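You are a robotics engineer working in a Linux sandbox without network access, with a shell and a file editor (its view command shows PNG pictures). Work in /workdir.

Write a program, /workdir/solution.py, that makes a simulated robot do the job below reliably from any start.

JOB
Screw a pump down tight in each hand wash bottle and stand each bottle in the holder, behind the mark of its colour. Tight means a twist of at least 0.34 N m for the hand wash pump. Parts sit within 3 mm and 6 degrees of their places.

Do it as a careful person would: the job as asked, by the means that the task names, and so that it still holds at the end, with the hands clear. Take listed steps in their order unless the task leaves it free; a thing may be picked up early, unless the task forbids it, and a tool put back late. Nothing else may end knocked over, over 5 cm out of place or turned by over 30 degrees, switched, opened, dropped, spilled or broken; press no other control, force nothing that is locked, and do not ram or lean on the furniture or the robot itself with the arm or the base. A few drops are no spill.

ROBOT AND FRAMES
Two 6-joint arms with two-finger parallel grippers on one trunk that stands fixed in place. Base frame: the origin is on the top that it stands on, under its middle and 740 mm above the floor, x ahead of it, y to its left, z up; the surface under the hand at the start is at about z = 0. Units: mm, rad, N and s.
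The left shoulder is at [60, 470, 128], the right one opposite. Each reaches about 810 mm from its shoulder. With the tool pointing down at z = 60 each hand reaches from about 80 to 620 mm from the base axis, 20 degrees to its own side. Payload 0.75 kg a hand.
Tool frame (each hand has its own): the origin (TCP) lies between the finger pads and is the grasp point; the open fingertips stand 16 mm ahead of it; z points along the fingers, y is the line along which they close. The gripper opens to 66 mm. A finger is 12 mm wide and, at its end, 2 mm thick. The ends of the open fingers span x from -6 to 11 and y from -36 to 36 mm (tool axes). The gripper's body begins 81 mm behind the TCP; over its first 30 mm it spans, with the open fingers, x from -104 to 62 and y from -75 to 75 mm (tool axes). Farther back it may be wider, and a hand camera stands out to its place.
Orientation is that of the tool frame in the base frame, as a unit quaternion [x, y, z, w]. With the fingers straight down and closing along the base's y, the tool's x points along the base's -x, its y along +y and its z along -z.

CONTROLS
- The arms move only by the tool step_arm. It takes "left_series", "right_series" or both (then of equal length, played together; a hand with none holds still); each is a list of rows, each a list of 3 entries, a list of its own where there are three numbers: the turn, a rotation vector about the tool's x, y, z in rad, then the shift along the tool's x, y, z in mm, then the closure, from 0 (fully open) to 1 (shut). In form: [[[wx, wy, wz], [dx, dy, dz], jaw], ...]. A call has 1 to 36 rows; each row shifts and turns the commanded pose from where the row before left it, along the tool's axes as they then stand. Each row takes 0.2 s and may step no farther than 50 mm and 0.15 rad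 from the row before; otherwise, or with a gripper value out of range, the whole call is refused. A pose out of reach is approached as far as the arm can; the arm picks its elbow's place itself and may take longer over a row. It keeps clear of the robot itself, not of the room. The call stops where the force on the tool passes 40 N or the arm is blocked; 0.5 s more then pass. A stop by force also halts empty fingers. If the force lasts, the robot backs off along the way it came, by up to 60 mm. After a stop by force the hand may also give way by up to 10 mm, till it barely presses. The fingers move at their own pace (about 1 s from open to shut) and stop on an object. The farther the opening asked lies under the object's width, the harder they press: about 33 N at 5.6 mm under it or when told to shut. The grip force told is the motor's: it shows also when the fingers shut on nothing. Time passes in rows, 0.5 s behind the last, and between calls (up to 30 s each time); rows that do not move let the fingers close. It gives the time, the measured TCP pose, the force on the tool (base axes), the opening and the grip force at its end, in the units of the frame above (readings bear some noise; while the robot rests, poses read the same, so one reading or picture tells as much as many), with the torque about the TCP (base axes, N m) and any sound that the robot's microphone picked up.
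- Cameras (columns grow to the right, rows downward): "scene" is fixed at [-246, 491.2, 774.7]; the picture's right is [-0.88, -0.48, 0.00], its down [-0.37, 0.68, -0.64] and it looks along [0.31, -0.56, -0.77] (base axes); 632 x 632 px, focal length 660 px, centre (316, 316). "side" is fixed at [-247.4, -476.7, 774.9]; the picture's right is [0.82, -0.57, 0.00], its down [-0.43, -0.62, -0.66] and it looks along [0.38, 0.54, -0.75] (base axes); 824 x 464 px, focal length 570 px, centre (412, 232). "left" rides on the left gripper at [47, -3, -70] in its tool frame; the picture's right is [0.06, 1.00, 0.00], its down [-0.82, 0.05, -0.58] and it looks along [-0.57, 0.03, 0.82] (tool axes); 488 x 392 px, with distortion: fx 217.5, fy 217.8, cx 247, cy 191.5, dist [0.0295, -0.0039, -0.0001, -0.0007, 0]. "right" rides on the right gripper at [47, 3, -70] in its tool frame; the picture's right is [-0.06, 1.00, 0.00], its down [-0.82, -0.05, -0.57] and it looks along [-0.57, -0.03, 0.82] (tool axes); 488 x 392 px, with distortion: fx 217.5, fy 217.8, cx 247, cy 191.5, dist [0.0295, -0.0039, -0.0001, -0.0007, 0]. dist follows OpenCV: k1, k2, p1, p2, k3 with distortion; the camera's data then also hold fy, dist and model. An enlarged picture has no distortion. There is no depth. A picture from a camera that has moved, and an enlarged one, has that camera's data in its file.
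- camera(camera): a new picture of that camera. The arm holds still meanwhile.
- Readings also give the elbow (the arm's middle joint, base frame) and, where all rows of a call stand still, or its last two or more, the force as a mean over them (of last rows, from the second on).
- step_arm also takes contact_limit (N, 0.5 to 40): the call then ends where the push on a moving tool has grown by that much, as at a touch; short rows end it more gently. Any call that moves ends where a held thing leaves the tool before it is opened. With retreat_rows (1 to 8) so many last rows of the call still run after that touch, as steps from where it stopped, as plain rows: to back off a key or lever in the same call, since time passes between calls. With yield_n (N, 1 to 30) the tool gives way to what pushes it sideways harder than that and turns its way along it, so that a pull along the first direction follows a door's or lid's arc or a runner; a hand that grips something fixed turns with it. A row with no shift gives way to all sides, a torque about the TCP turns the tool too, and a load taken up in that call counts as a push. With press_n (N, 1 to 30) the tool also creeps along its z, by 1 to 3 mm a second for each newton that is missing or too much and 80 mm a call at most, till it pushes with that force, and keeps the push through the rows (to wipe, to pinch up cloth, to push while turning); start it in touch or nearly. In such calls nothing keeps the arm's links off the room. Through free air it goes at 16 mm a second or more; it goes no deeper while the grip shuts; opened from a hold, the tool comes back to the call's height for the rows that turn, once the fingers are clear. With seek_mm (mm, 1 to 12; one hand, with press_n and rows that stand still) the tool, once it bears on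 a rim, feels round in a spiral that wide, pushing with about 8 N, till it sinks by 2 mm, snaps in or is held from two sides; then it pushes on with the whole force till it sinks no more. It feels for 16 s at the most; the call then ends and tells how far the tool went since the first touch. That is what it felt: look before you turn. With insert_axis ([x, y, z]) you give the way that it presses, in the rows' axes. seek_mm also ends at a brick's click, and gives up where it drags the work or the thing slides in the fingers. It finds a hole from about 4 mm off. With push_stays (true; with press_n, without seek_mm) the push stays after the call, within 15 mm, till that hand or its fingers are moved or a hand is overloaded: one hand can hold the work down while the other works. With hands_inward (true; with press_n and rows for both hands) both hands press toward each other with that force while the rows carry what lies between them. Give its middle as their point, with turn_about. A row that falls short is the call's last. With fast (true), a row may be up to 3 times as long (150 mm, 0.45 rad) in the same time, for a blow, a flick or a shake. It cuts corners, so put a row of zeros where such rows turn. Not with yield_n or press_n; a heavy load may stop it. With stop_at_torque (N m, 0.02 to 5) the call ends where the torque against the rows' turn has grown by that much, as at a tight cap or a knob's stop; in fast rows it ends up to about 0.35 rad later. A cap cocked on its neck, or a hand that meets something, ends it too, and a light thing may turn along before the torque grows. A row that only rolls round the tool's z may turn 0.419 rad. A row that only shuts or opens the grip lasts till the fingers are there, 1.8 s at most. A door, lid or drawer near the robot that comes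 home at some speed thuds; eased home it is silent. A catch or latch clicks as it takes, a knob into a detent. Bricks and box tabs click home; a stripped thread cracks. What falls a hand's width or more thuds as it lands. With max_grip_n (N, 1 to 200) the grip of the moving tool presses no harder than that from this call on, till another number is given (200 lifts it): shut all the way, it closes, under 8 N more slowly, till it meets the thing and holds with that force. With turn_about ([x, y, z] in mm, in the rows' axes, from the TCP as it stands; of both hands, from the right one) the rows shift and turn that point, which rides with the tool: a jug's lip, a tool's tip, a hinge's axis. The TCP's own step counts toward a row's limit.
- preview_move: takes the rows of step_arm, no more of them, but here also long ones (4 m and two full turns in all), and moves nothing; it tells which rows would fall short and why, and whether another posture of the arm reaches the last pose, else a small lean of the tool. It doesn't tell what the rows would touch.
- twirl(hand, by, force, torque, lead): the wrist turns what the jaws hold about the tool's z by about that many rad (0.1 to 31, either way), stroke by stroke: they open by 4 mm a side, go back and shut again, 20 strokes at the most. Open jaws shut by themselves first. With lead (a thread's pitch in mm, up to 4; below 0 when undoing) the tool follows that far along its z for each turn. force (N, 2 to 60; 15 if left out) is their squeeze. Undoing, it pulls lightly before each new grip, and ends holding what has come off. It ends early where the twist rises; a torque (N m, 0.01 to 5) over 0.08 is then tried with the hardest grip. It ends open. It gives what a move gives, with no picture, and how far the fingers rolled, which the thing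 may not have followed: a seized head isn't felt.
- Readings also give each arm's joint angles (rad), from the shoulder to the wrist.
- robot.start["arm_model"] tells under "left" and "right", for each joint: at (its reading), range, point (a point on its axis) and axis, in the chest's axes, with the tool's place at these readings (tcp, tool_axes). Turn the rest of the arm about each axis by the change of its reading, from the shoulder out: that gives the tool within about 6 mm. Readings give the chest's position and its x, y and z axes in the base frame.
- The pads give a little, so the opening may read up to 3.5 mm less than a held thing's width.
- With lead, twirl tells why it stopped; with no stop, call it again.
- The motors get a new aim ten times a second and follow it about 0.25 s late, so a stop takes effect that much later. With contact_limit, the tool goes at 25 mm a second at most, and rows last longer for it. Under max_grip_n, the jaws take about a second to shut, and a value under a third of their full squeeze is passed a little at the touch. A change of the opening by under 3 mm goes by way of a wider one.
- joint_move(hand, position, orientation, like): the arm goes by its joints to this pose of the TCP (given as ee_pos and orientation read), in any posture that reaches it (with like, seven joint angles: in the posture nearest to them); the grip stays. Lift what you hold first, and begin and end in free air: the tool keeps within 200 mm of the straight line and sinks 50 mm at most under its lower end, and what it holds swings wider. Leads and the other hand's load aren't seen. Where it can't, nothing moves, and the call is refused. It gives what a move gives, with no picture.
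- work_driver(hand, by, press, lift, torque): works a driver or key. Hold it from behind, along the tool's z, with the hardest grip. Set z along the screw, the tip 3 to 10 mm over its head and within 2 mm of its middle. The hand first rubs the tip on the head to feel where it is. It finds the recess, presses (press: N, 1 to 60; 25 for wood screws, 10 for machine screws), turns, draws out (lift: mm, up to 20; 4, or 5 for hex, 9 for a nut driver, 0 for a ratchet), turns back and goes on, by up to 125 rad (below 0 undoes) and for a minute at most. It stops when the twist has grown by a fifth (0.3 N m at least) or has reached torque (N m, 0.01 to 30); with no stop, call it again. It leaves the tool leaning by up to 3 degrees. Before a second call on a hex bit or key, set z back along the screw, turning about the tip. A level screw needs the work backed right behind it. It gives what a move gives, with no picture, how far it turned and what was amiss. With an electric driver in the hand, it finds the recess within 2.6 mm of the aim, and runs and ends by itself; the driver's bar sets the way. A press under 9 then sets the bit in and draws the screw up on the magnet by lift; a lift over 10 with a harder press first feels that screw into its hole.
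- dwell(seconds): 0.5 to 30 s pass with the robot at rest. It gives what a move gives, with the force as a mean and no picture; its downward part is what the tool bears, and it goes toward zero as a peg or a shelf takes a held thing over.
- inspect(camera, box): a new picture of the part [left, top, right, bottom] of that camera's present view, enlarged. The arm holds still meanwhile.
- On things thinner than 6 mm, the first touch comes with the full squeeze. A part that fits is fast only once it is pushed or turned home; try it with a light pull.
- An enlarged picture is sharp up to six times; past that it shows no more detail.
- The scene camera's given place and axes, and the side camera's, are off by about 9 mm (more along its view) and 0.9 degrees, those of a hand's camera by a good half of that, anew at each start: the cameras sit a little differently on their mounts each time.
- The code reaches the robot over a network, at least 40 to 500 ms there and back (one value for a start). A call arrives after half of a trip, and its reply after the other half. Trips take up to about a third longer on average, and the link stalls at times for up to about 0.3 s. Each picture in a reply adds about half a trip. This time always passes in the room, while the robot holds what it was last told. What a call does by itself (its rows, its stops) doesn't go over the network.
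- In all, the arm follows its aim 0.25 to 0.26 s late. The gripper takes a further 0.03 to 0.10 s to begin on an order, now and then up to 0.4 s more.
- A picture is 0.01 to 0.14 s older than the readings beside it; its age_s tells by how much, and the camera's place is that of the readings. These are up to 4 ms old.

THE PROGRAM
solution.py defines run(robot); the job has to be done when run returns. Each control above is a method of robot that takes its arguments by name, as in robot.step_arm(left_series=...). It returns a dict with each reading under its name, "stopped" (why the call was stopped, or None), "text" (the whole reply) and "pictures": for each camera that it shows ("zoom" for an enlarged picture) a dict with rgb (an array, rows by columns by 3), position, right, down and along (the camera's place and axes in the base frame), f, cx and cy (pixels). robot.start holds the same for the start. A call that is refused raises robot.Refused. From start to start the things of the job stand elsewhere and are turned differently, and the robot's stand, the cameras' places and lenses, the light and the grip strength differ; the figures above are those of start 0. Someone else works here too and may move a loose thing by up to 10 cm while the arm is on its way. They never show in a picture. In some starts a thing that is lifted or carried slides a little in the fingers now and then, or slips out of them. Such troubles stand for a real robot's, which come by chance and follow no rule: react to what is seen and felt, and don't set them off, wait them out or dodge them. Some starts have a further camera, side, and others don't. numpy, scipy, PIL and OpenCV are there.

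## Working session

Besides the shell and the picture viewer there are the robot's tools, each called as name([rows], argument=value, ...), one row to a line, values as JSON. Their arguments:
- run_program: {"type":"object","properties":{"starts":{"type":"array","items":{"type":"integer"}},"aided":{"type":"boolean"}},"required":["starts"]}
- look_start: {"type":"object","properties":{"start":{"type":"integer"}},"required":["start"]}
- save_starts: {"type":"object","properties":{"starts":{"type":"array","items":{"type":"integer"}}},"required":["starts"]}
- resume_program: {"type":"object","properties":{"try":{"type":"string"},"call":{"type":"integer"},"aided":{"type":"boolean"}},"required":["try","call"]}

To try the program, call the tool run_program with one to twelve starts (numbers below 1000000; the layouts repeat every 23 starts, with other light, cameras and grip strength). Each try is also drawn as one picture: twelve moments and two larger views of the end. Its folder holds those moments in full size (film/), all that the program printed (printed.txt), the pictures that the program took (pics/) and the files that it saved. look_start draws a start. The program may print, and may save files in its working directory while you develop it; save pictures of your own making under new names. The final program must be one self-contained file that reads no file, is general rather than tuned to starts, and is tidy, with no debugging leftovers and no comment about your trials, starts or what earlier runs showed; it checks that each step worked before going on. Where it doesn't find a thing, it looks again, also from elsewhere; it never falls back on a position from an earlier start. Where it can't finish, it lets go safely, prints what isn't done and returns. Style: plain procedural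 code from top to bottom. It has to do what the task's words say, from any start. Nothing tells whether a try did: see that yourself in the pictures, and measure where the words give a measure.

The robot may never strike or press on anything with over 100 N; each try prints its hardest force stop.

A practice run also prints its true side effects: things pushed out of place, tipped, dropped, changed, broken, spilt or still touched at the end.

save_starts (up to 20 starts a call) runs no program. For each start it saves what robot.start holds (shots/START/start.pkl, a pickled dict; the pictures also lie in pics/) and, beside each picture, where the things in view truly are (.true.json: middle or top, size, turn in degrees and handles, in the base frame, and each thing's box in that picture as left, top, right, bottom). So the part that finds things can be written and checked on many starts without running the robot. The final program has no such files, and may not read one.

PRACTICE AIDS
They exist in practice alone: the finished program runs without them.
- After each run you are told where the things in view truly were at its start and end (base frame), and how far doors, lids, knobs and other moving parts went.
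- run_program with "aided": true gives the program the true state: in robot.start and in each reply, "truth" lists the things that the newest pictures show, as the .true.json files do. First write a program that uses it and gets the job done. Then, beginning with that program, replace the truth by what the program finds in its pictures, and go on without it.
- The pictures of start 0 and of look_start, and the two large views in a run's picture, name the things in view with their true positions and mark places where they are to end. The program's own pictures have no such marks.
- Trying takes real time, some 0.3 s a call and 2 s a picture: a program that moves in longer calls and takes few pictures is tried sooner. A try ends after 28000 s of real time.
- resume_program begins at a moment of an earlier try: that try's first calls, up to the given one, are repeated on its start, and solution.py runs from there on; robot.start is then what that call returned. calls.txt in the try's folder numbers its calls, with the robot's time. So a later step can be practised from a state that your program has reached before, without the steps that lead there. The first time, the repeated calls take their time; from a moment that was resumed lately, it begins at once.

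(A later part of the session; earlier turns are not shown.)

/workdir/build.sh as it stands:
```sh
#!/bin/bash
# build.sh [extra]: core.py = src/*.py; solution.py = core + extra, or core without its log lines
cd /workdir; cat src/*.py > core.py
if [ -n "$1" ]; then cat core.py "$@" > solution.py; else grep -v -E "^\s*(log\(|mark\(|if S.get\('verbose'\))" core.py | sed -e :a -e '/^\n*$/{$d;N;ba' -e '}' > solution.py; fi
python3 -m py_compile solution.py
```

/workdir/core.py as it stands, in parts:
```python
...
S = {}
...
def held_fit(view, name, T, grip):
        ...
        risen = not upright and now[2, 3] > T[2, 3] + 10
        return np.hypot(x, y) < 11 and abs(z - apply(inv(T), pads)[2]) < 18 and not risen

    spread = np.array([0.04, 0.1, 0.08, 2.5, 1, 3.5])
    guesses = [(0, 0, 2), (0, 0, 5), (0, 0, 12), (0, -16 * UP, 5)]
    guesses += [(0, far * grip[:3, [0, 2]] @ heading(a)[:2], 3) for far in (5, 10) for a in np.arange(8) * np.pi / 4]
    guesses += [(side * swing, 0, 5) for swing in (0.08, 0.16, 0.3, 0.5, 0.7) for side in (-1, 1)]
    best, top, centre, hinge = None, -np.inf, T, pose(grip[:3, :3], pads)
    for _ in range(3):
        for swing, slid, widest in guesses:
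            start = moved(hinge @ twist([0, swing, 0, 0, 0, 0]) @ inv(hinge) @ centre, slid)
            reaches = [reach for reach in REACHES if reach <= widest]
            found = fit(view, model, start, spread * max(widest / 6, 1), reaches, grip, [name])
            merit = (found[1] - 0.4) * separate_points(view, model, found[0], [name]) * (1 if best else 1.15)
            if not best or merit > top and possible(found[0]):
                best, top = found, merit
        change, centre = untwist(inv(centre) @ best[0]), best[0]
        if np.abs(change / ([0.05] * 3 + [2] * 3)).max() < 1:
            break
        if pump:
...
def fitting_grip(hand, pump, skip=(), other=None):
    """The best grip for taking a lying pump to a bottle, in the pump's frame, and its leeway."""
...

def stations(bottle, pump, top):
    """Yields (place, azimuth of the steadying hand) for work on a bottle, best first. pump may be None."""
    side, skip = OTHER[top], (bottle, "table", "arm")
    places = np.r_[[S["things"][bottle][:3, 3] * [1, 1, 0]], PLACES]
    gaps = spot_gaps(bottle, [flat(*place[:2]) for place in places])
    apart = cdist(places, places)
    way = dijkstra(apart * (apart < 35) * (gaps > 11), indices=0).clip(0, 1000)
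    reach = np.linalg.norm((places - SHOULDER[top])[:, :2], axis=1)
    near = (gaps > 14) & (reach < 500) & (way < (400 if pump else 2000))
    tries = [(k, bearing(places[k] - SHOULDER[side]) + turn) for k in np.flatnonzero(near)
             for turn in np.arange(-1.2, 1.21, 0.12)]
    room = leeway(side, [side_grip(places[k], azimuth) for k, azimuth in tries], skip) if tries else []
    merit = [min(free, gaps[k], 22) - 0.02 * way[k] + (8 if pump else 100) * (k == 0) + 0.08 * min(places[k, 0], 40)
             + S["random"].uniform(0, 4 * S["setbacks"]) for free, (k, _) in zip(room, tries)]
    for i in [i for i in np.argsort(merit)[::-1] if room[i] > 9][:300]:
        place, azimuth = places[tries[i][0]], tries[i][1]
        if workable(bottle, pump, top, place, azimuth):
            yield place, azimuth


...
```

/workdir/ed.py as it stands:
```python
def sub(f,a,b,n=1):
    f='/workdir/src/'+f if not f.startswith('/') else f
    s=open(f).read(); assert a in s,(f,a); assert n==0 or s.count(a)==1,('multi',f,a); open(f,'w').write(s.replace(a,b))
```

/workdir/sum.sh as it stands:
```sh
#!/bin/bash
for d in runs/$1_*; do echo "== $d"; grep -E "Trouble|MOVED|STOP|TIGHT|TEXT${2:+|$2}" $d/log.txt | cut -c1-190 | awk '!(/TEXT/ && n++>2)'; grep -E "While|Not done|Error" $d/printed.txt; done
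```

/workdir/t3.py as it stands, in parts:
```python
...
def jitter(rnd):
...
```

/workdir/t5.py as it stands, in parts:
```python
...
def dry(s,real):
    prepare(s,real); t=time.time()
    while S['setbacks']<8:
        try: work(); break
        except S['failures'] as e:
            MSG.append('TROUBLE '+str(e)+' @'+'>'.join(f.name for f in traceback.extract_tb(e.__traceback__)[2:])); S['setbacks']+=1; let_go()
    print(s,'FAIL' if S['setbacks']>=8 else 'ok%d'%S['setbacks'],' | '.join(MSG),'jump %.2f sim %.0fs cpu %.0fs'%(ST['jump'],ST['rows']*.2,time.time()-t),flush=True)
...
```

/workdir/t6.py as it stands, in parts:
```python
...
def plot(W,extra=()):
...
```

View /workdir/v/p.png

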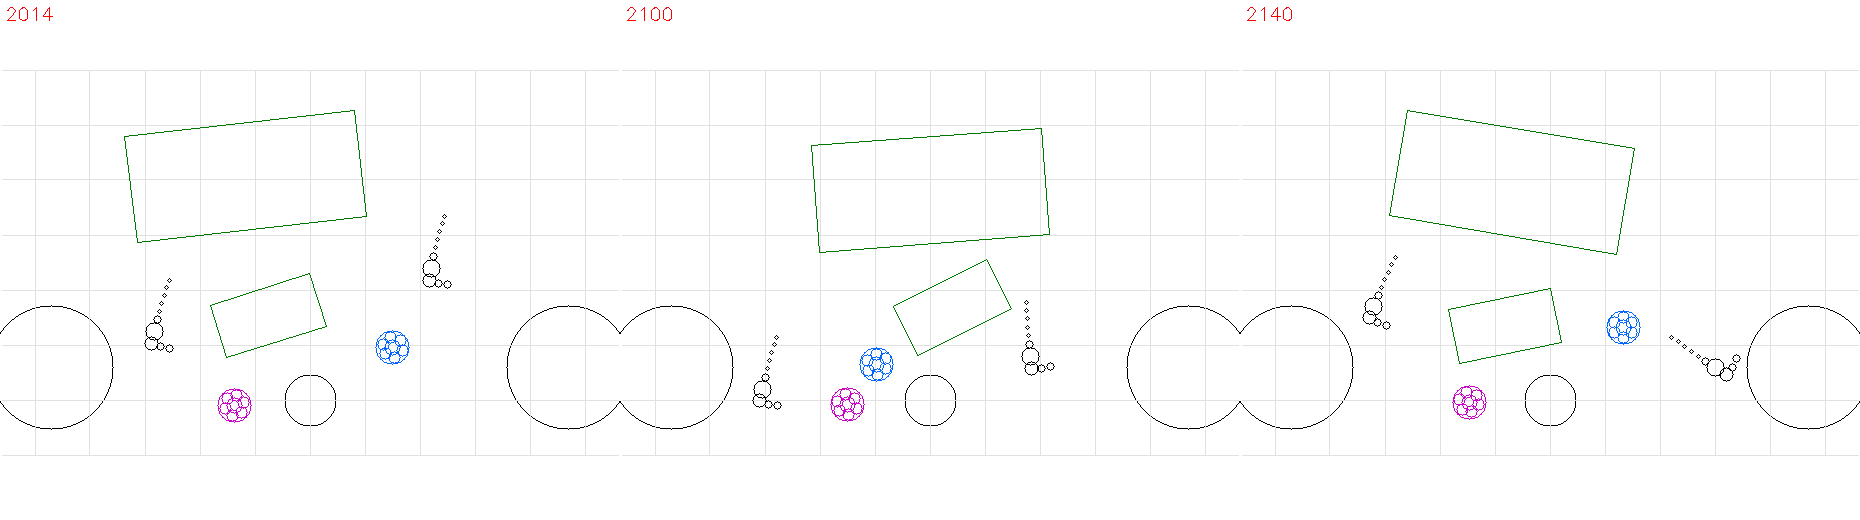

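```bash
cd /workdir; python3 - <<'E'
from ed import sub
sub('70_plan.py','''def stations(bottle, pump, top):
    """Yields (place, azimuth of the steadying hand) for work on a bottle, best first. pump may be None."""
''','''def stations(bottle, pump, top, farthest=np.inf):
    """Yields (place, azimuth of the steadying hand) for work on a bottle, best first. pump may be None.

    farthest limits the length of the bottle's way there.
    """
''')
sub('70_plan.py','''(way < (400 if pump else 2000))''','''(way < farthest)''')
sub('80_work.py','''    for _ in range(3):
        handy = not pump or fitting_grip(top, pump, (bottle, "arm"))[1] > 12
        station = next(stations(bottle, pump, top), None) if handy else None
''','''    for farthest in (400 if pump else np.inf, np.inf, np.inf):
        handy = not pump or fitting_grip(top, pump, (bottle, "arm"))[1] > 12
        station = next(stations(bottle, pump, top, farthest), None) if handy else None
''')
E
cat src/*.py > core.py; (OPENBLAS_NUM_THREADS=1 python3 t5.py '[2014,2021]' > p1.out 2>&1 &  OPENBLAS_NUM_THREADS=1 python3 t5.py '[2100,2140]' > p2.out 2>&1; wait); cut -c1-700 p1.out p2.out
```

```text
2014 ok0 ST(55,-150) | blue r h18 (55,-150) | second pump l h18 (40,255) [z-1 g30] | ST(235,270) | [m4] | VIA purple l h18 (265,75) | [m4] | purple l h18 (235,270) | blue r h41 (144,123) | purple l h41 (173,32) jump 0.14 sim 586s cpu 38s
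2021 ok0 second pump l h18 (175,300) [z0 g36] | ST(38,130) | first pump r h18 (175,-285) [z-72 g34] | ST(310,-210) | purple r h18 (310,-210) | blue l h41 (182,-33) | purple r h41 (140,-118) jump 0.14 sim 516s cpu 10s
2100 ok0 first pump r h18 (235,-300) [z0 g62] | ST(40,-255) | blue r h41 (40,-255) | second pump l h18 (145,285) [z0 g22] | ST(25,135) | purple l h18 (25,135) | blue r h41 (152,5) | purple l h41 (195,-80) jump 0.13 sim 604s cpu 274s
2140 ok0 first pump r h18 (55,-255) [z-1 g25] | ST(132,-133) | second pump l h18 (145,285) [z-0 g37] | ST(235,255) | [m7] | purple l h18 (235,255) | [m4] | blue l h41 (131,129) | purple l h41 (150,36) jump 0.13 sim 540s cpu 9s
```

```bash
cd /workdir; cat > t7.py <<'E'
import t5
from t5 import *
_p=t5.prepare
def prepare(s,real):
    _p(s,True); t3.jitter(np.random.default_rng(s))
t5.prepare=prepare
for s in eval(sys.argv[1]): t5.dry(s,True)
E
(OPENBLAS_NUM_THREADS=1 timeout 1500 python3 t5.py 'range(2200,2400)' > p1.out 2>&1 &  OPENBLAS_NUM_THREADS=1 timeout 1500 python3 t7.py 'range(2300,2500)' > p2.out 2>&1; wait); for f in p1.out p2.out; do awk '{print $2}' $f | sort | uniq -c; done
```

```text
Still running in the background as job /tmp/bash_jobs.1000/756b076aa3f7 (pid 7653).
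```

```bash
cd /workdir; cmp solution.py final_2.py && echo clean; ls /tmp/bash_jobs.1000/756b076aa3f7; for f in p1.out p2.out; do awk '{print $2}' $f | sort | uniq -c; done; grep -h -v " ok0 " p1.out p2.out | cut -c1-330 | head -30
```

```text
clean
pid
rc
stderr
stdout
waiter
    168 ok0
      1 ok2
      1 FAIL
    146 ok0
      1 ok2
2359 ok2 ST(235,-165) | blue r h18 (235,-165) | [m4] | second pump l h18 (235,285) [z1 g4] | TROUBLE the left arm finds no free way @fit_pump>shift>carry>level_route>route | [m4] | second pump l h18 (235,285) [z3 g8] | TROUBLE the left arm finds no free way @fit_pump>shift>carry>level_route>route | second pump l h18 (-5,300) [z3
2361 FAIL <holder 120 101> | ST(220,-30) | blue r h18 (220,-30) | second pump l h18 (220,255) [z0 g14] | second pump l h18 (220,300) [z0 g65] | second pump l h18 (220,300) [z0 g48] | TROUBLE there is no place to work on the purple bottle @fit_pump | second pump l h18 (250,270) [z0 g44] | second pump l h18 (250,270) [z0 g33] | se
2425 ok2 <holder 133 64> | first pump r h18 (265,-285) [z-2 g25] | ST(170,-152) | second pump l h18 (-5,255) [z0 g24] | ST(205,270) | [m4] | VIA purple l h18 (235,-45) | TROUBLE the left arm finds no free way @fit_pump>shift>carry>level_route>route | second pump l h18 (-5,255) [z0 g28] | ST(205,270) | [m4] | VIA purple l h18 (23
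```

```bash
cd /workdir; cat p1.out p2.out | awk '{print $NF+0, $1}' | sort -n | tail -8 | tr '\n' ';'; echo; grep -h -E "^(2361|2425) " p2.out | tr '|' '\n' | cut -c1-120 | awk '/^2[34]/{n=0} n++<30'; cat > t8.py <<'E'
import t5
from t6 import *
ims=[]
for s in (2361,2425):
    t5.prepare(s,True); t3.jitter(np.random.default_rng(s)); ims.append(plot(S['things']))
cv2.imwrite('v/p.png',np.hstack(ims))
E
OPENBLAS_NUM_THREADS=1 python3 t8.py
```

```text
13 2372;13 2377;14 2244;32 2204;37 2338;40 2359;47 2361;218 2425;
2361 FAIL <holder 120 101> 
 ST(220,-30) 
 blue r h18 (220,-30) 
 second pump l h18 (220,255) [z0 g14] 
 second pump l h18 (220,300) [z0 g65] 
 second pump l h18 (220,300) [z0 g48] 
 TROUBLE there is no place to work on the purple bottle @fit_pump 
 second pump l h18 (250,270) [z0 g44] 
 second pump l h18 (250,270) [z0 g33] 
 second pump l h18 (220,255) [z0 g32] 
 TROUBLE there is no place to work on the purple bottle @fit_pump 
 second pump l h18 (190,285) [z-1 g59] 
 second pump l h18 (250,180) [z0 g38] 
 second pump l h18 (250,270) [z0 g28] 
 TROUBLE there is no place to work on the purple bottle @fit_pump 
 second pump l h18 (250,225) [z0 g33] 
 second pump l h18 (250,360) [z0 g35] 
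 second pump l h18 (160,270) [z0 g29] 
 TROUBLE there is no place to work on the purple bottle @fit_pump 
 second pump l h18 (220,255) [z0 g26] 
 second pump l h18 (220,255) [z0 g66] 
 second pump l h18 (250,315) [z-1 g59] 
 TROUBLE there is no place to work on the purple bottle @fit_pump 
 second pump l h18 (280,330) [z-1 g47] 
 second pump l h18 (250,270) [z0 g41] 
 second pump l h18 (265,255) [z0 g33] 
 TROUBLE there is no place to work on the purple bottle @fit_pump 
 second pump l h18 (235,285) [z0 g27] 
 second pump l h18 (235,285) [z0 g53] 
 second pump l h18 (160,270) [z0 g49] 
2425 ok2 <holder 133 64> 
 first pump r h18 (265,-285) [z-2 g25] 
 ST(170,-152) 
 second pump l h18 (-5,255) [z0 g24] 
 ST(205,270) 
 [m4] 
 VIA purple l h18 (235,-45) 
 TROUBLE the left arm finds no free way @fit_pump>shift>carry>level_route>route 
 second pump l h18 (-5,255) [z0 g28] 
 ST(205,270) 
 [m4] 
 VIA purple l h18 (235,-45) 
 TROUBLE the left arm finds no free way @fit_pump>shift>carry>level_route>route 
 second pump l h18 (-5,255) [z0 g27] 
 ST(205,270) 
 purple l h18 (205,270) 
 blue r h41 (132,112) 
 purple l h41 (145,18) jump 0.13 sim 662s cpu 218s
```

View /workdir/v/p.png

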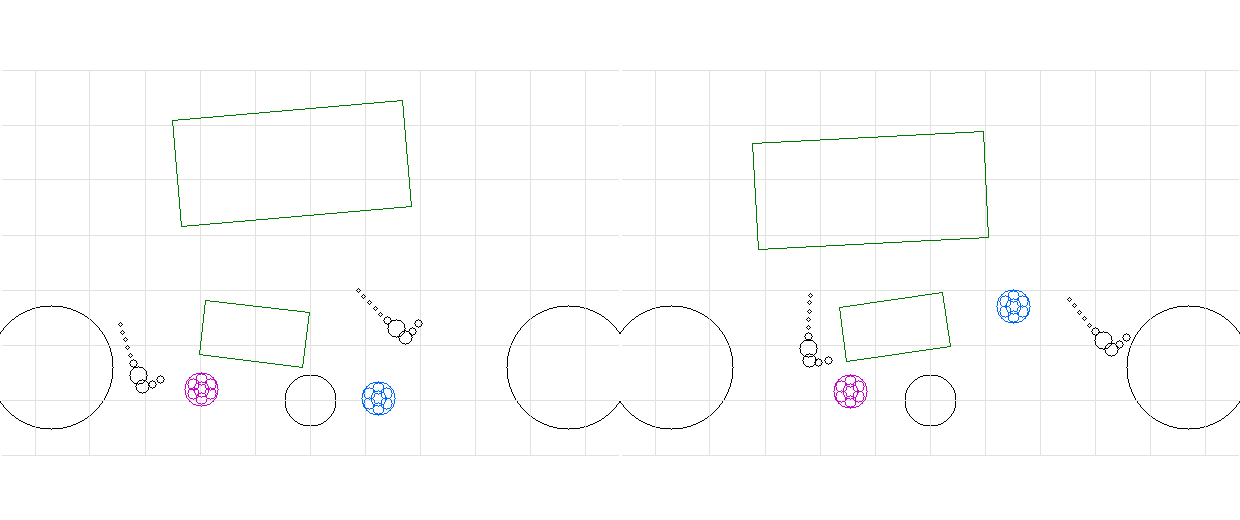

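```bash
cd /workdir; ./build.sh x_dev.py
```

```text
(no output)
```

run_program(starts=[69009,69004,46006,23001,92009,92010,92011,92012,92013,92014,92015,92016])

```text
start 69009: the program ran to its end; ended at 883 s after 503 calls; force stops 0; side effects: none; picture: runs/047_start69009/film.png
truly, at the start (base frame, mm): bottle holder middle [148.0, -38.0, 14.0], turned -65.0 degrees; hand wash bottle middle [-4.0, -211.0, 56.0], turned -95.0 degrees; hand wash bottle middle [67.0, 181.0, 56.0], turned 9.0 degrees; hand wash pump middle [196.0, 269.0, 11.0], turned -132.0 degrees; hand wash pump middle [240.0, -240.0, 11.0], turned -93.0 degrees; hand wash leaflet middle [399.0, 64.0, 133.0], turned -95.0 degrees
truly, at the end (base frame, mm): bottle holder middle [148.0, -38.0, 14.0], turned -65.0 degrees; hand wash bottle middle [135.0, 9.0, 64.0], turned -89.0 degrees; hand wash bottle middle [174.0, -77.0, 64.0], turned 83.0 degrees; hand wash pump middle [179.0, -89.0, 80.0], turned -66.0 degrees; hand wash pump middle [141.0, -3.0, 80.0], turned -66.0 degrees; hand wash leaflet middle [399.0, 64.0, 133.0], turned -95.0 degrees
Both pumps are tight and both bottles stand in the holder.

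start 69004: the program ran to its end; ended at 807 s after 470 calls; force stops 0; side effects: none; picture: runs/047_start69004/film.png
truly, at the start (base frame, mm): bottle holder middle [145.0, 80.0, 14.0], turned -80.0 degrees; hand wash bottle middle [143.0, -130.0, 56.0], turned 62.0 degrees; hand wash bottle middle [178.0, 231.0, 56.0], turned -79.0 degrees; hand wash pump middle [28.0, 319.0, 11.0], turned -116.0 degrees; hand wash pump middle [219.0, -245.0, 11.0], turned -78.0 degrees; hand wash leaflet middle [455.0, 113.0, 133.0], turned -82.0 degrees
truly, at the end (base frame, mm): bottle holder middle [145.0, 80.0, 14.0], turned -80.0 degrees; hand wash bottle middle [143.0, 130.0, 64.0], turned 56.0 degrees; hand wash bottle middle [161.0, 32.0, 64.0], turned 29.0 degrees; hand wash pump middle [163.0, 19.0, 80.0], turned -81.0 degrees; hand wash pump middle [145.0, 116.0, 80.0], turned -81.0 degrees; hand wash leaflet middle [455.0, 113.0, 133.0], turned -82.0 degrees
Both pumps are tight and both bottles stand in the holder.

start 46006: the program ran to its end; ended at 775 s after 494 calls; force stops 0; side effects: none; picture: runs/047_start46006/film.png
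truly, at the start (base frame, mm): bottle holder middle [163.0, -66.0, 14.0], turned -101.0 degrees; hand wash bottle middle [20.0, -141.0, 56.0], turned -68.0 degrees; hand wash bottle middle [188.0, 123.0, 56.0], turned -122.0 degrees; hand wash pump middle [46.0, 133.0, 11.0], turned -140.0 degrees; hand wash pump middle [129.0, -347.0, 11.0], turned -106.0 degrees; hand wash leaflet middle [422.0, 36.0, 133.0], turned -82.0 degrees
truly, at the end (base frame, mm): bottle holder middle [163.0, -66.0, 14.0], turned -101.0 degrees; hand wash bottle middle [176.0, -21.0, 64.0], turned -176.0 degrees; hand wash bottle middle [159.0, -112.0, 64.0], turned -104.0 degrees; hand wash pump middle [157.0, -125.0, 80.0], turned -101.0 degrees; hand wash pump middle [174.0, -35.0, 80.0], turned -101.0 degrees
Both pumps are tight and both bottles stand in the holder.

start 23001: the program ran to its end; ended at 821 s after 441 calls; force stops 0; side effects: none; picture: runs/047_start23001/film.png
truly, at the start (base frame, mm): bottle holder middle [229.0, 90.0, 14.0], turned 94.0 degrees; hand wash bottle middle [184.0, -84.0, 56.0], turned -143.0 degrees; hand wash bottle middle [28.0, 134.0, 56.0], turned -76.0 degrees; hand wash pump middle [106.0, 286.0, 11.0], turned -76.0 degrees; hand wash pump middle [175.0, -297.0, 11.0], turned -93.0 degrees; hand wash leaflet middle [456.0, 79.0, 133.0], turned -98.0 degrees
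truly, at the end (base frame, mm): bottle holder middle [229.0, 90.0, 14.0], turned 94.0 degrees; hand wash bottle middle [226.0, 45.0, 64.0], turned 30.0 degrees; hand wash bottle middle [218.0, 139.0, 64.0], turned 146.0 degrees; hand wash pump middle [217.0, 152.0, 80.0], turned 93.0 degrees; hand wash pump middle [225.0, 58.0, 80.0], turned 93.0 degrees
Both pumps are tight and both bottles stand in the holder.

start 92009: the program ran to its end; ended at 807 s after 498 calls; force stops 0; side effects: none; picture: runs/047_start92009/film.png
truly, at the start (base frame, mm): bottle holder middle [148.0, -38.0, 14.0], turned -65.0 degrees; hand wash bottle middle [-4.0, -211.0, 56.0], turned -95.0 degrees; hand wash bottle middle [67.0, 181.0, 56.0], turned 9.0 degrees; hand wash pump middle [196.0, 269.0, 11.0], turned -132.0 degrees; hand wash pump middle [240.0, -240.0, 11.0], turned -93.0 degrees; hand wash leaflet middle [399.0, 64.0, 133.0], turned -95.0 degrees
truly, at the end (base frame, mm): bottle holder middle [148.0, -38.0, 14.0], turned -65.0 degrees; hand wash bottle middle [136.0, 7.0, 64.0], turned -100.0 degrees; hand wash bottle middle [172.0, -77.0, 64.0], turned 71.0 degrees; hand wash pump middle [178.0, -90.0, 80.0], turned -65.0 degrees; hand wash pump middle [142.0, -6.0, 80.0], turned -65.0 degrees; hand wash leaflet middle [399.0, 64.0, 133.0], turned -95.0 degrees
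Both pumps are tight and both bottles stand in the holder.

start 92010: the program ran to its end; ended at 889 s after 499 calls; force stops 0; side effects: none; picture: runs/047_start92010/film.png
truly, at the start (base frame, mm): bottle holder middle [185.0, 23.0, 14.0], turned -82.0 degrees; hand wash bottle middle [170.0, -152.0, 56.0], turned 174.0 degrees; hand wash bottle middle [15.0, 145.0, 56.0], turned -94.0 degrees; hand wash pump middle [130.0, 207.0, 11.0], turned -89.0 degrees; hand wash pump middle [144.0, -302.0, 11.0], turned -48.0 degrees; hand wash leaflet middle [381.0, 108.0, 133.0], turned -87.0 degrees
truly, at the end (base frame, mm): bottle holder middle [185.0, 23.0, 14.0], turned -82.0 degrees; hand wash bottle middle [183.0, 73.0, 64.0], turned 121.0 degrees; hand wash bottle middle [197.0, -21.0, 64.0], turned -17.0 degrees; hand wash pump middle [199.0, -35.0, 80.0], turned -82.0 degrees; hand wash pump middle [185.0, 60.0, 80.0], turned -82.0 degrees; hand wash leaflet middle [381.0, 108.0, 133.0], turned -87.0 degrees
Both pumps are tight and both bottles stand in the holder.

start 92011: the program ran to its end; ended at 984 s after 517 calls; force stops 0; side effects: none; picture: runs/047_start92011/film.png
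truly, at the start (base frame, mm): bottle holder middle [205.0, -86.0, 14.0], turned 105.0 degrees; hand wash bottle middle [51.0, -137.0, 56.0], turned -60.0 degrees; hand wash bottle middle [150.0, 107.0, 56.0], turned -88.0 degrees; hand wash pump middle [206.0, 265.0, 11.0], turned -107.0 degrees; hand wash pump middle [123.0, -323.0, 11.0], turned -79.0 degrees; hand wash leaflet middle [439.0, -17.0, 133.0], turned -93.0 degrees
truly, at the end (base frame, mm): bottle holder middle [205.0, -86.0, 14.0], turned 105.0 degrees; hand wash bottle middle [209.0, -134.0, 64.0], turned 107.0 degrees; hand wash bottle middle [185.0, -43.0, 64.0], turned 144.0 degrees; hand wash pump middle [182.0, -30.0, 80.0], turned 105.0 degrees; hand wash pump middle [206.0, -121.0, 80.0], turned 105.0 degrees
Both pumps are tight and both bottles stand in the holder.

start 92012: the program ran to its end; ended at 829 s after 420 calls; force stops 0; side effects: none; picture: runs/047_start92012/film.png
truly, at the start (base frame, mm): bottle holder middle [224.0, 81.0, 14.0], turned -107.0 degrees; hand wash bottle middle [71.0, -144.0, 56.0], turned 68.0 degrees; hand wash bottle middle [17.0, 196.0, 56.0], turned -54.0 degrees; hand wash pump middle [203.0, 307.0, 11.0], turned -113.0 degrees; hand wash pump middle [109.0, -269.0, 11.0], turned -79.0 degrees; hand wash leaflet middle [450.0, 130.0, 133.0], turned -93.0 degrees
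truly, at the end (base frame, mm): bottle holder middle [224.0, 81.0, 14.0], turned -107.0 degrees; hand wash bottle middle [242.0, 125.0, 64.0], turned 37.0 degrees; hand wash bottle middle [217.0, 36.0, 64.0], turned -34.0 degrees; hand wash pump middle [213.0, 23.0, 80.0], turned -107.0 degrees; hand wash pump middle [238.0, 112.0, 80.0], turned -107.0 degrees; hand wash leaflet middle [450.0, 130.0, 133.0], turned -93.0 degrees
Both pumps are tight and both bottles stand in the holder.

start 92013: the program ran to its end; ended at 1005 s after 494 calls; force stops 0; side effects: none; picture: runs/047_start92013/film.png
truly, at the start (base frame, mm): bottle holder middle [201.0, 65.0, 14.0], turned -79.0 degrees; hand wash bottle middle [68.0, -103.0, 56.0], turned -157.0 degrees; hand wash bottle middle [155.0, 265.0, 56.0], turned -109.0 degrees; hand wash pump middle [277.0, 407.0, 11.0], turned -95.0 degrees; hand wash pump middle [131.0, -209.0, 11.0], turned -104.0 degrees; hand wash leaflet middle [464.0, 132.0, 133.0], turned -91.0 degrees
truly, at the end (base frame, mm): bottle holder middle [201.0, 65.0, 14.0], turned -79.0 degrees; hand wash bottle middle [197.0, 111.0, 64.0], turned 95.0 degrees; hand wash bottle middle [215.0, 22.0, 64.0], turned -76.0 degrees; hand wash pump middle [218.0, 9.0, 80.0], turned -79.0 degrees; hand wash pump middle [200.0, 98.0, 80.0], turned -79.0 degrees; hand wash leaflet middle [464.0, 132.0, 133.0], turned -91.0 degrees
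Both pumps are tight and both bottles stand in the holder.

start 92014: the program ran to its end; ended at 825 s after 469 calls; force stops 0; side effects: none; picture: runs/047_start92014/film.png
truly, at the start (base frame, mm): bottle holder middle [227.0, 40.0, 14.0], turned -92.0 degrees; hand wash bottle middle [112.0, -96.0, 56.0], turned 3.0 degrees; hand wash bottle middle [58.0, 102.0, 56.0], turned 126.0 degrees; hand wash pump middle [213.0, 306.0, 11.0], turned -130.0 degrees; hand wash pump middle [100.0, -186.0, 11.0], turned -90.0 degrees; hand wash leaflet middle [420.0, -36.0, 133.0], turned -93.0 degrees
truly, at the end (base frame, mm): bottle holder middle [227.0, 40.0, 14.0], turned -92.0 degrees; hand wash bottle middle [235.0, 86.0, 64.0], turned -113.0 degrees; hand wash bottle middle [231.0, -5.0, 64.0], turned 161.0 degrees; hand wash pump middle [231.0, -19.0, 80.0], turned -92.0 degrees; hand wash pump middle [234.0, 72.0, 80.0], turned -92.0 degrees
Both pumps are tight and both bottles stand in the holder.

start 92015: the program ran to its end; ended at 843 s after 435 calls; force stops 0; side effects: none; picture: runs/047_start92015/film.png
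truly, at the start (base frame, mm): bottle holder middle [193.0, 66.0, 14.0], turned -97.0 degrees; hand wash bottle middle [3.0, -124.0, 56.0], turned 160.0 degrees; hand wash bottle middle [20.0, 197.0, 56.0], turned 89.0 degrees; hand wash pump middle [84.0, 313.0, 11.0], turned -68.0 degrees; hand wash pump middle [164.0, -140.0, 11.0], turned -43.0 degrees; hand wash leaflet middle [430.0, 33.0, 133.0], turned -85.0 degrees
truly, at the end (base frame, mm): bottle holder middle [193.0, 66.0, 14.0], turned -97.0 degrees; hand wash bottle middle [204.0, 111.0, 64.0], turned 52.0 degrees; hand wash bottle middle [191.0, 18.0, 64.0], turned -135.0 degrees; hand wash pump middle [189.0, 5.0, 80.0], turned -97.0 degrees; hand wash pump middle [202.0, 97.0, 80.0], turned -98.0 degrees
Both pumps are tight and both bottles stand in the holder.

start 92016: the program ran to its end; ended at 777 s after 471 calls; force stops 0; side effects: none; picture: runs/047_start92016/film.png
truly, at the start (base frame, mm): bottle holder middle [238.0, 42.0, 14.0], turned -96.0 degrees; hand wash bottle middle [135.0, -112.0, 56.0], turned -87.0 degrees; hand wash bottle middle [68.0, 179.0, 56.0], turned 95.0 degrees; hand wash pump middle [162.0, 285.0, 11.0], turned -71.0 degrees; hand wash pump middle [284.0, -237.0, 11.0], turned -68.0 degrees; hand wash leaflet middle [435.0, 90.0, 133.0], turned -96.0 degrees
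truly, at the end (base frame, mm): bottle holder middle [238.0, 42.0, 14.0], turned -96.0 degrees; hand wash bottle middle [248.0, 91.0, 64.0], turned 155.0 degrees; hand wash bottle middle [240.0, -4.0, 64.0], turned 144.0 degrees; hand wash pump middle [238.0, -18.0, 80.0], turned -96.0 degrees; hand wash pump middle [247.0, 78.0, 80.0], turned -95.0 degrees; hand wash leaflet middle [435.0, 90.0, 133.0], turned -96.0 degrees
Both pumps are tight and both bottles stand in the holder.
```

```bash
cd /workdir; ./sum.sh 047 | awk '/TIGHT/{printf "%s ", $6; next} {print}' | tr '\n' ' ' | sed 's/== runs/\n/g'; echo; for d in runs/047_*; do echo $d circles $(grep -c " circle " $d/log.txt) necks $(grep -c " neck " $d/log.txt) intos $(grep -c " into " $d/log.txt); done; ./build.sh; wc solution.py; awk 'length>120{print FILENAME": "FNR}' solution.py; grep -n -E "[^.]\blog\(|\bmark\(|verbose|pickle|open\(|\bft\(" solution.py; diff final_2.py solution.py
```

```text
/047_start23001 0.51 0.52 
/047_start46006 0.65 0.60 
/047_start69004 0.52 0.53 
/047_start69009 0.56 0.52 
/047_start92009 0.54 0.50 
/047_start92010 0.57 0.58 
/047_start92011 0.56 0.57 
/047_start92012 0.50 0.53 
/047_start92013 0.51 0.60 
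/047_start92014 0.59 0.52 
/047_start92015 0.55 0.52 
/047_start92016 0.62 0.56 
runs/047_start23001 circles 0 necks 2 intos 2
runs/047_start46006 circles 0 necks 2 intos 3
runs/047_start69004 circles 1 necks 2 intos 2
runs/047_start69009 circles 1 necks 2 intos 2
runs/047_start92009 circles 0 necks 2 intos 2
runs/047_start92010 circles 2 necks 2 intos 2
runs/047_start92011 circles 0 necks 2 intos 2
runs/047_start92012 circles 0 necks 2 intos 2
runs/047_start92013 circles 0 necks 2 intos 2
runs/047_start92014 circles 0 necks 2 intos 2
runs/047_start92015 circles 0 necks 2 intos 2
runs/047_start92016 circles 0 necks 2 intos 3
 1965 11942 87783 solution.py
1349,1350c1349,1353
< def stations(bottle, pump, top):
<     """Yields (place, azimuth of the steadying hand) for work on a bottle, best first. pump may be None."""
---
> def stations(bottle, pump, top, farthest=np.inf):
>     """Yields (place, azimuth of the steadying hand) for work on a bottle, best first. pump may be None.
> 
>     farthest limits the length of the bottle's way there.
>     """
1357c1360
<     near = (gaps > 14) & (reach < 500) & (way < (400 if pump else 2000))
---
>     near = (gaps > 14) & (reach < 500) & (way < farthest)
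1683c1686
<         circle(hand, aim, radius)
---
>         circle(hand, moved(aim, min(here[2, 3] - ON_RIM, 0) * UP), radius)
1841c1844
<     for _ in range(3):
---
>     for farthest in (400 if pump else np.inf, np.inf, np.inf):
1843c1846
<         station = next(stations(bottle, pump, top), None) if handy else None
---
>         station = next(stations(bottle, pump, top, farthest), None) if handy else None
```

```bash
cd /workdir; ls -la solution.py final_*.py; wc -l solution.py; md5sum solution.py final_*.py; diff solution.py final_2.py | head -60
```

```text
-rw-r--r-- 1 agent agent 84614 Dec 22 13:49 final_1.py
-rw-r--r-- 1 agent agent 87626 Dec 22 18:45 final_2.py
-rw-r--r-- 1 agent agent 87783 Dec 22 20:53 solution.py
1965 solution.py
1b7caaa12c3c921b7211622a669d5089  solution.py
289594c9b00e4c84bba39d9d52c79869  final_1.py
08d1914952f2e0a4ade87a57f83d500e  final_2.py
1349,1353c1349,1350
< def stations(bottle, pump, top, farthest=np.inf):
<     """Yields (place, azimuth of the steadying hand) for work on a bottle, best first. pump may be None.
< 
<     farthest limits the length of the bottle's way there.
<     """
---
> def stations(bottle, pump, top):
>     """Yields (place, azimuth of the steadying hand) for work on a bottle, best first. pump may be None."""
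1360c1357
<     near = (gaps > 14) & (reach < 500) & (way < farthest)
---
>     near = (gaps > 14) & (reach < 500) & (way < (400 if pump else 2000))
1686c1683
<         circle(hand, moved(aim, min(here[2, 3] - ON_RIM, 0) * UP), radius)
---
>         circle(hand, aim, radius)
1844c1841
<     for farthest in (400 if pump else np.inf, np.inf, np.inf):
---
>     for _ in range(3):
1846c1843
<         station = next(stations(bottle, pump, top, farthest), None) if handy else None
---
>         station = next(stations(bottle, pump, top), None) if handy else None
```

run_program(starts=[92017,92018,92019,92020,92021,92022,115000,115001,115002,115003,115004,115005])

```text
start 92017: the program ran to its end; ended at 874 s after 445 calls; force stops 0; side effects: none; picture: runs/048_start92017/film.png
truly, at the start (base frame, mm): bottle holder middle [213.0, 28.0, 14.0], turned -81.0 degrees; hand wash bottle middle [34.0, -206.0, 56.0], turned 93.0 degrees; hand wash bottle middle [92.0, 151.0, 56.0], turned -130.0 degrees; hand wash pump middle [227.0, 336.0, 11.0], turned -100.0 degrees; hand wash pump middle [306.0, -244.0, 11.0], turned -87.0 degrees; hand wash leaflet middle [473.0, 41.0, 133.0], turned -94.0 degrees
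truly, at the end (base frame, mm): bottle holder middle [213.0, 28.0, 14.0], turned -81.0 degrees; hand wash bottle middle [210.0, 77.0, 64.0], turned 74.0 degrees; hand wash bottle middle [227.0, -19.0, 64.0], turned -83.0 degrees; hand wash pump middle [229.0, -32.0, 80.0], turned -82.0 degrees; hand wash pump middle [212.0, 63.0, 80.0], turned -82.0 degrees
Both pumps are tight and both bottles stand in the holder.

start 92018: the program ran to its end; ended at 856 s after 475 calls; force stops 0; side effects: none; picture: runs/048_start92018/film.png
truly, at the start (base frame, mm): bottle holder middle [157.0, 11.0, 14.0], turned -89.0 degrees; hand wash bottle middle [100.0, -147.0, 56.0], turned -121.0 degrees; hand wash bottle middle [189.0, 186.0, 56.0], turned -78.0 degrees; hand wash pump middle [135.0, 322.0, 11.0], turned -137.0 degrees; hand wash pump middle [229.0, -203.0, 11.0], turned -67.0 degrees; hand wash leaflet middle [467.0, -28.0, 133.0], turned -90.0 degrees
truly, at the end (base frame, mm): bottle holder middle [157.0, 11.0, 14.0], turned -89.0 degrees; hand wash bottle middle [161.0, 59.0, 64.0], turned 137.0 degrees; hand wash bottle middle [165.0, -36.0, 64.0], turned 41.0 degrees; hand wash pump middle [165.0, -50.0, 80.0], turned -89.0 degrees; hand wash pump middle [162.0, 45.0, 80.0], turned -89.0 degrees
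Both pumps are tight and both bottles stand in the holder.

start 92019: the program ran to its end; ended at 1006 s after 593 calls; force stops 0; side effects: none; picture: runs/048_start92019/film.png
truly, at the start (base frame, mm): bottle holder middle [194.0, 17.0, 14.0], turned -97.0 degrees; hand wash bottle middle [145.0, -133.0, 56.0], turned -102.0 degrees; hand wash bottle middle [227.0, 174.0, 56.0], turned 27.0 degrees; hand wash pump middle [66.0, 302.0, 11.0], turned -88.0 degrees; hand wash pump middle [99.0, -295.0, 11.0], turned -59.0 degrees; hand wash leaflet middle [412.0, 41.0, 133.0], turned -92.0 degrees
truly, at the end (base frame, mm): bottle holder middle [194.0, 17.0, 14.0], turned -97.0 degrees; hand wash bottle middle [205.0, 65.0, 64.0], turned 146.0 degrees; hand wash bottle middle [194.0, -29.0, 64.0], turned 158.0 degrees; hand wash pump middle [192.0, -43.0, 80.0], turned -97.0 degrees; hand wash pump middle [204.0, 52.0, 80.0], turned -96.0 degrees
Trouble: the right arm was stopped on its way: stopped in row 1 (right hand): the held thing left the tool; the commanded pose is now the measured one
Trouble: the left arm was stopped on its way: stopped in row 10 (left hand): the held thing left the tool; the commanded pose is now the measured one
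Both pumps are tight and both bottles stand in the holder.

start 92020: the program ran to its end; ended at 1016 s after 495 calls; force stops 0; side effects: none; picture: runs/048_start92020/film.png
truly, at the start (base frame, mm): bottle holder middle [217.0, 68.0, 14.0], turned -68.0 degrees; hand wash bottle middle [88.0, -99.0, 56.0], turned -125.0 degrees; hand wash bottle middle [5.0, 150.0, 56.0], turned -74.0 degrees; hand wash pump middle [183.0, 340.0, 11.0], turned -125.0 degrees; hand wash pump middle [269.0, -245.0, 11.0], turned -99.0 degrees; hand wash leaflet middle [446.0, 87.0, 133.0], turned -84.0 degrees
truly, at the end (base frame, mm): bottle holder middle [217.0, 68.0, 14.0], turned -68.0 degrees; hand wash bottle middle [205.0, 113.0, 64.0], turned -114.0 degrees; hand wash bottle middle [243.0, 27.0, 64.0], turned -10.0 degrees; hand wash pump middle [248.0, 14.0, 80.0], turned -68.0 degrees; hand wash pump middle [210.0, 100.0, 80.0], turned -68.0 degrees
Both pumps are tight and both bottles stand in the holder.

start 92021: the program ran to its end; ended at 872 s after 528 calls; force stops 0; side effects: none; picture: runs/048_start92021/film.png
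truly, at the start (base frame, mm): bottle holder middle [210.0, 17.0, 14.0], turned -83.0 degrees; hand wash bottle middle [0.0, -160.0, 56.0], turned -166.0 degrees; hand wash bottle middle [18.0, 130.0, 56.0], turned -125.0 degrees; hand wash pump middle [170.0, 252.0, 11.0], turned -83.0 degrees; hand wash pump middle [216.0, -162.0, 11.0], turned -98.0 degrees; hand wash leaflet middle [421.0, -45.0, 133.0], turned -90.0 degrees
truly, at the end (base frame, mm): bottle holder middle [210.0, 17.0, 14.0], turned -83.0 degrees; hand wash bottle middle [211.0, 67.0, 64.0], turned 180.0 degrees; hand wash bottle middle [221.0, -28.0, 64.0], turned -80.0 degrees; hand wash pump middle [222.0, -42.0, 80.0], turned -83.0 degrees; hand wash pump middle [213.0, 53.0, 80.0], turned -82.0 degrees
Both pumps are tight and both bottles stand in the holder.

start 92022: the program ran to its end; ended at 763 s after 452 calls; force stops 0; side effects: none; picture: runs/048_start92022/film.png
truly, at the start (base frame, mm): bottle holder middle [186.0, 62.0, 14.0], turned -103.0 degrees; hand wash bottle middle [118.0, -137.0, 56.0], turned -173.0 degrees; hand wash bottle middle [23.0, 217.0, 56.0], turned 85.0 degrees; hand wash pump middle [176.0, 313.0, 11.0], turned -131.0 degrees; hand wash pump middle [175.0, -237.0, 11.0], turned -88.0 degrees; hand wash leaflet middle [406.0, 5.0, 133.0], turned -88.0 degrees
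truly, at the end (base frame, mm): bottle holder middle [186.0, 62.0, 14.0], turned -103.0 degrees; hand wash bottle middle [202.0, 108.0, 64.0], turned 89.0 degrees; hand wash bottle middle [181.0, 16.0, 64.0], turned 109.0 degrees; hand wash pump middle [178.0, 2.0, 80.0], turned -104.0 degrees; hand wash pump middle [199.0, 94.0, 80.0], turned -103.0 degrees
Both pumps are tight and both bottles stand in the holder.

start 115000: the program ran to its end; ended at 788 s after 495 calls; force stops 0; side effects: none; picture: runs/048_start115000/film.png
truly, at the start (base frame, mm): bottle holder middle [193.0, -36.0, 14.0], turned -76.0 degrees; hand wash bottle middle [36.0, -140.0, 56.0], turned -24.0 degrees; hand wash bottle middle [130.0, 126.0, 56.0], turned -89.0 degrees; hand wash pump middle [80.0, 261.0, 11.0], turned -131.0 degrees; hand wash pump middle [124.0, -269.0, 11.0], turned -79.0 degrees; hand wash leaflet middle [433.0, -50.0, 133.0], turned -79.0 degrees
truly, at the end (base frame, mm): bottle holder middle [193.0, -36.0, 14.0], turned -76.0 degrees; hand wash bottle middle [185.0, 12.0, 64.0], turned -105.0 degrees; hand wash bottle middle [208.0, -82.0, 64.0], turned -55.0 degrees; hand wash pump middle [211.0, -96.0, 80.0], turned -76.0 degrees; hand wash pump middle [188.0, -1.0, 80.0], turned -76.0 degrees
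Both pumps are tight and both bottles stand in the holder.

start 115001: the program ran to its end; ended at 768 s after 439 calls; force stops 0; side effects: none; picture: runs/048_start115001/film.png
truly, at the start (base frame, mm): bottle holder middle [229.0, 90.0, 14.0], turned 94.0 degrees; hand wash bottle middle [184.0, -84.0, 56.0], turned -143.0 degrees; hand wash bottle middle [28.0, 134.0, 56.0], turned -76.0 degrees; hand wash pump middle [106.0, 286.0, 11.0], turned -76.0 degrees; hand wash pump middle [175.0, -297.0, 11.0], turned -93.0 degrees; hand wash leaflet middle [456.0, 79.0, 133.0], turned -98.0 degrees
truly, at the end (base frame, mm): bottle holder middle [229.0, 90.0, 14.0], turned 94.0 degrees; hand wash bottle middle [224.0, 41.0, 64.0], turned 32.0 degrees; hand wash bottle middle [219.0, 136.0, 64.0], turned 145.0 degrees; hand wash pump middle [218.0, 149.0, 80.0], turned 94.0 degrees; hand wash pump middle [223.0, 55.0, 80.0], turned 94.0 degrees
Both pumps are tight and both bottles stand in the holder.

start 115002: the program ran to its end; ended at 868 s after 494 calls; force stops 0; side effects: none; picture: runs/048_start115002/film.png
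truly, at the start (base frame, mm): bottle holder middle [183.0, 46.0, 14.0], turned -85.0 degrees; hand wash bottle middle [124.0, -102.0, 56.0], turned -83.0 degrees; hand wash bottle middle [3.0, 129.0, 56.0], turned -106.0 degrees; hand wash pump middle [171.0, 280.0, 11.0], turned -124.0 degrees; hand wash pump middle [122.0, -230.0, 11.0], turned -55.0 degrees; hand wash leaflet middle [425.0, -21.0, 133.0], turned -97.0 degrees
truly, at the end (base frame, mm): bottle holder middle [183.0, 46.0, 14.0], turned -85.0 degrees; hand wash bottle middle [185.0, 94.0, 64.0], turned -115.0 degrees; hand wash bottle middle [192.0, 1.0, 64.0], turned -60.0 degrees; hand wash pump middle [194.0, -12.0, 80.0], turned -85.0 degrees; hand wash pump middle [186.0, 81.0, 80.0], turned -85.0 degrees
Both pumps are tight and both bottles stand in the holder.

start 115003: the program ran to its end; ended at 1099 s after 594 calls; force stops 0; side effects: none; picture: runs/048_start115003/film.png
truly, at the start (base frame, mm): bottle holder middle [206.0, 40.0, 14.0], turned -84.0 degrees; hand wash bottle middle [193.0, -127.0, 56.0], turned -25.0 degrees; hand wash bottle middle [-3.0, 130.0, 56.0], turned -90.0 degrees; hand wash pump middle [204.0, 215.0, 11.0], turned -80.0 degrees; hand wash pump middle [175.0, -272.0, 11.0], turned -62.0 degrees; hand wash leaflet middle [421.0, -9.0, 133.0], turned -88.0 degrees
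truly, at the end (base frame, mm): bottle holder middle [206.0, 40.0, 14.0], turned -84.0 degrees; hand wash bottle middle [205.0, 87.0, 64.0], turned -134.0 degrees; hand wash bottle middle [215.0, -5.0, 64.0], turned -48.0 degrees; hand wash pump middle [217.0, -18.0, 80.0], turned -85.0 degrees; hand wash pump middle [206.0, 74.0, 80.0], turned -84.0 degrees
Trouble: the left arm was stopped while it held the purple bottle
Both pumps are tight and both bottles stand in the holder.

start 115004: the program ran to its end; ended at 793 s after 438 calls; force stops 0; side effects: none; picture: runs/048_start115004/film.png
truly, at the start (base frame, mm): bottle holder middle [145.0, 80.0, 14.0], turned -80.0 degrees; hand wash bottle middle [143.0, -130.0, 56.0], turned 62.0 degrees; hand wash bottle middle [178.0, 231.0, 56.0], turned -79.0 degrees; hand wash pump middle [28.0, 319.0, 11.0], turned -116.0 degrees; hand wash pump middle [219.0, -245.0, 11.0], turned -78.0 degrees; hand wash leaflet middle [455.0, 113.0, 133.0], turned -82.0 degrees
truly, at the end (base frame, mm): bottle holder middle [145.0, 80.0, 14.0], turned -80.0 degrees; hand wash bottle middle [144.0, 126.0, 64.0], turned 44.0 degrees; hand wash bottle middle [160.0, 33.0, 64.0], turned 29.0 degrees; hand wash pump middle [163.0, 20.0, 80.0], turned -81.0 degrees; hand wash pump middle [146.0, 112.0, 80.0], turned -80.0 degrees; hand wash leaflet middle [455.0, 113.0, 133.0], turned -82.0 degrees
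Both pumps are tight and both bottles stand in the holder.

start 115005: the program ran to its end; ended at 851 s after 459 calls; force stops 0; side effects: none; picture: runs/048_start115005/film.png
truly, at the start (base frame, mm): bottle holder middle [180.0, -56.0, 14.0], turned 141.0 degrees; hand wash bottle middle [21.0, -135.0, 56.0], turned -62.0 degrees; hand wash bottle middle [25.0, 102.0, 56.0], turned -101.0 degrees; hand wash pump middle [105.0, 202.0, 11.0], turned -86.0 degrees; hand wash pump middle [125.0, -280.0, 11.0], turned -104.0 degrees; hand wash leaflet middle [445.0, -15.0, 133.0], turned -97.0 degrees
truly, at the end (base frame, mm): bottle holder middle [180.0, -56.0, 14.0], turned 141.0 degrees; hand wash bottle middle [212.0, -93.0, 64.0], turned 140.0 degrees; hand wash bottle middle [141.0, -32.0, 64.0], turned 153.0 degrees; hand wash pump middle [130.0, -23.0, 80.0], turned 141.0 degrees; hand wash pump middle [201.0, -84.0, 80.0], turned 140.0 degrees
Both pumps are tight and both bottles stand in the holder.
```

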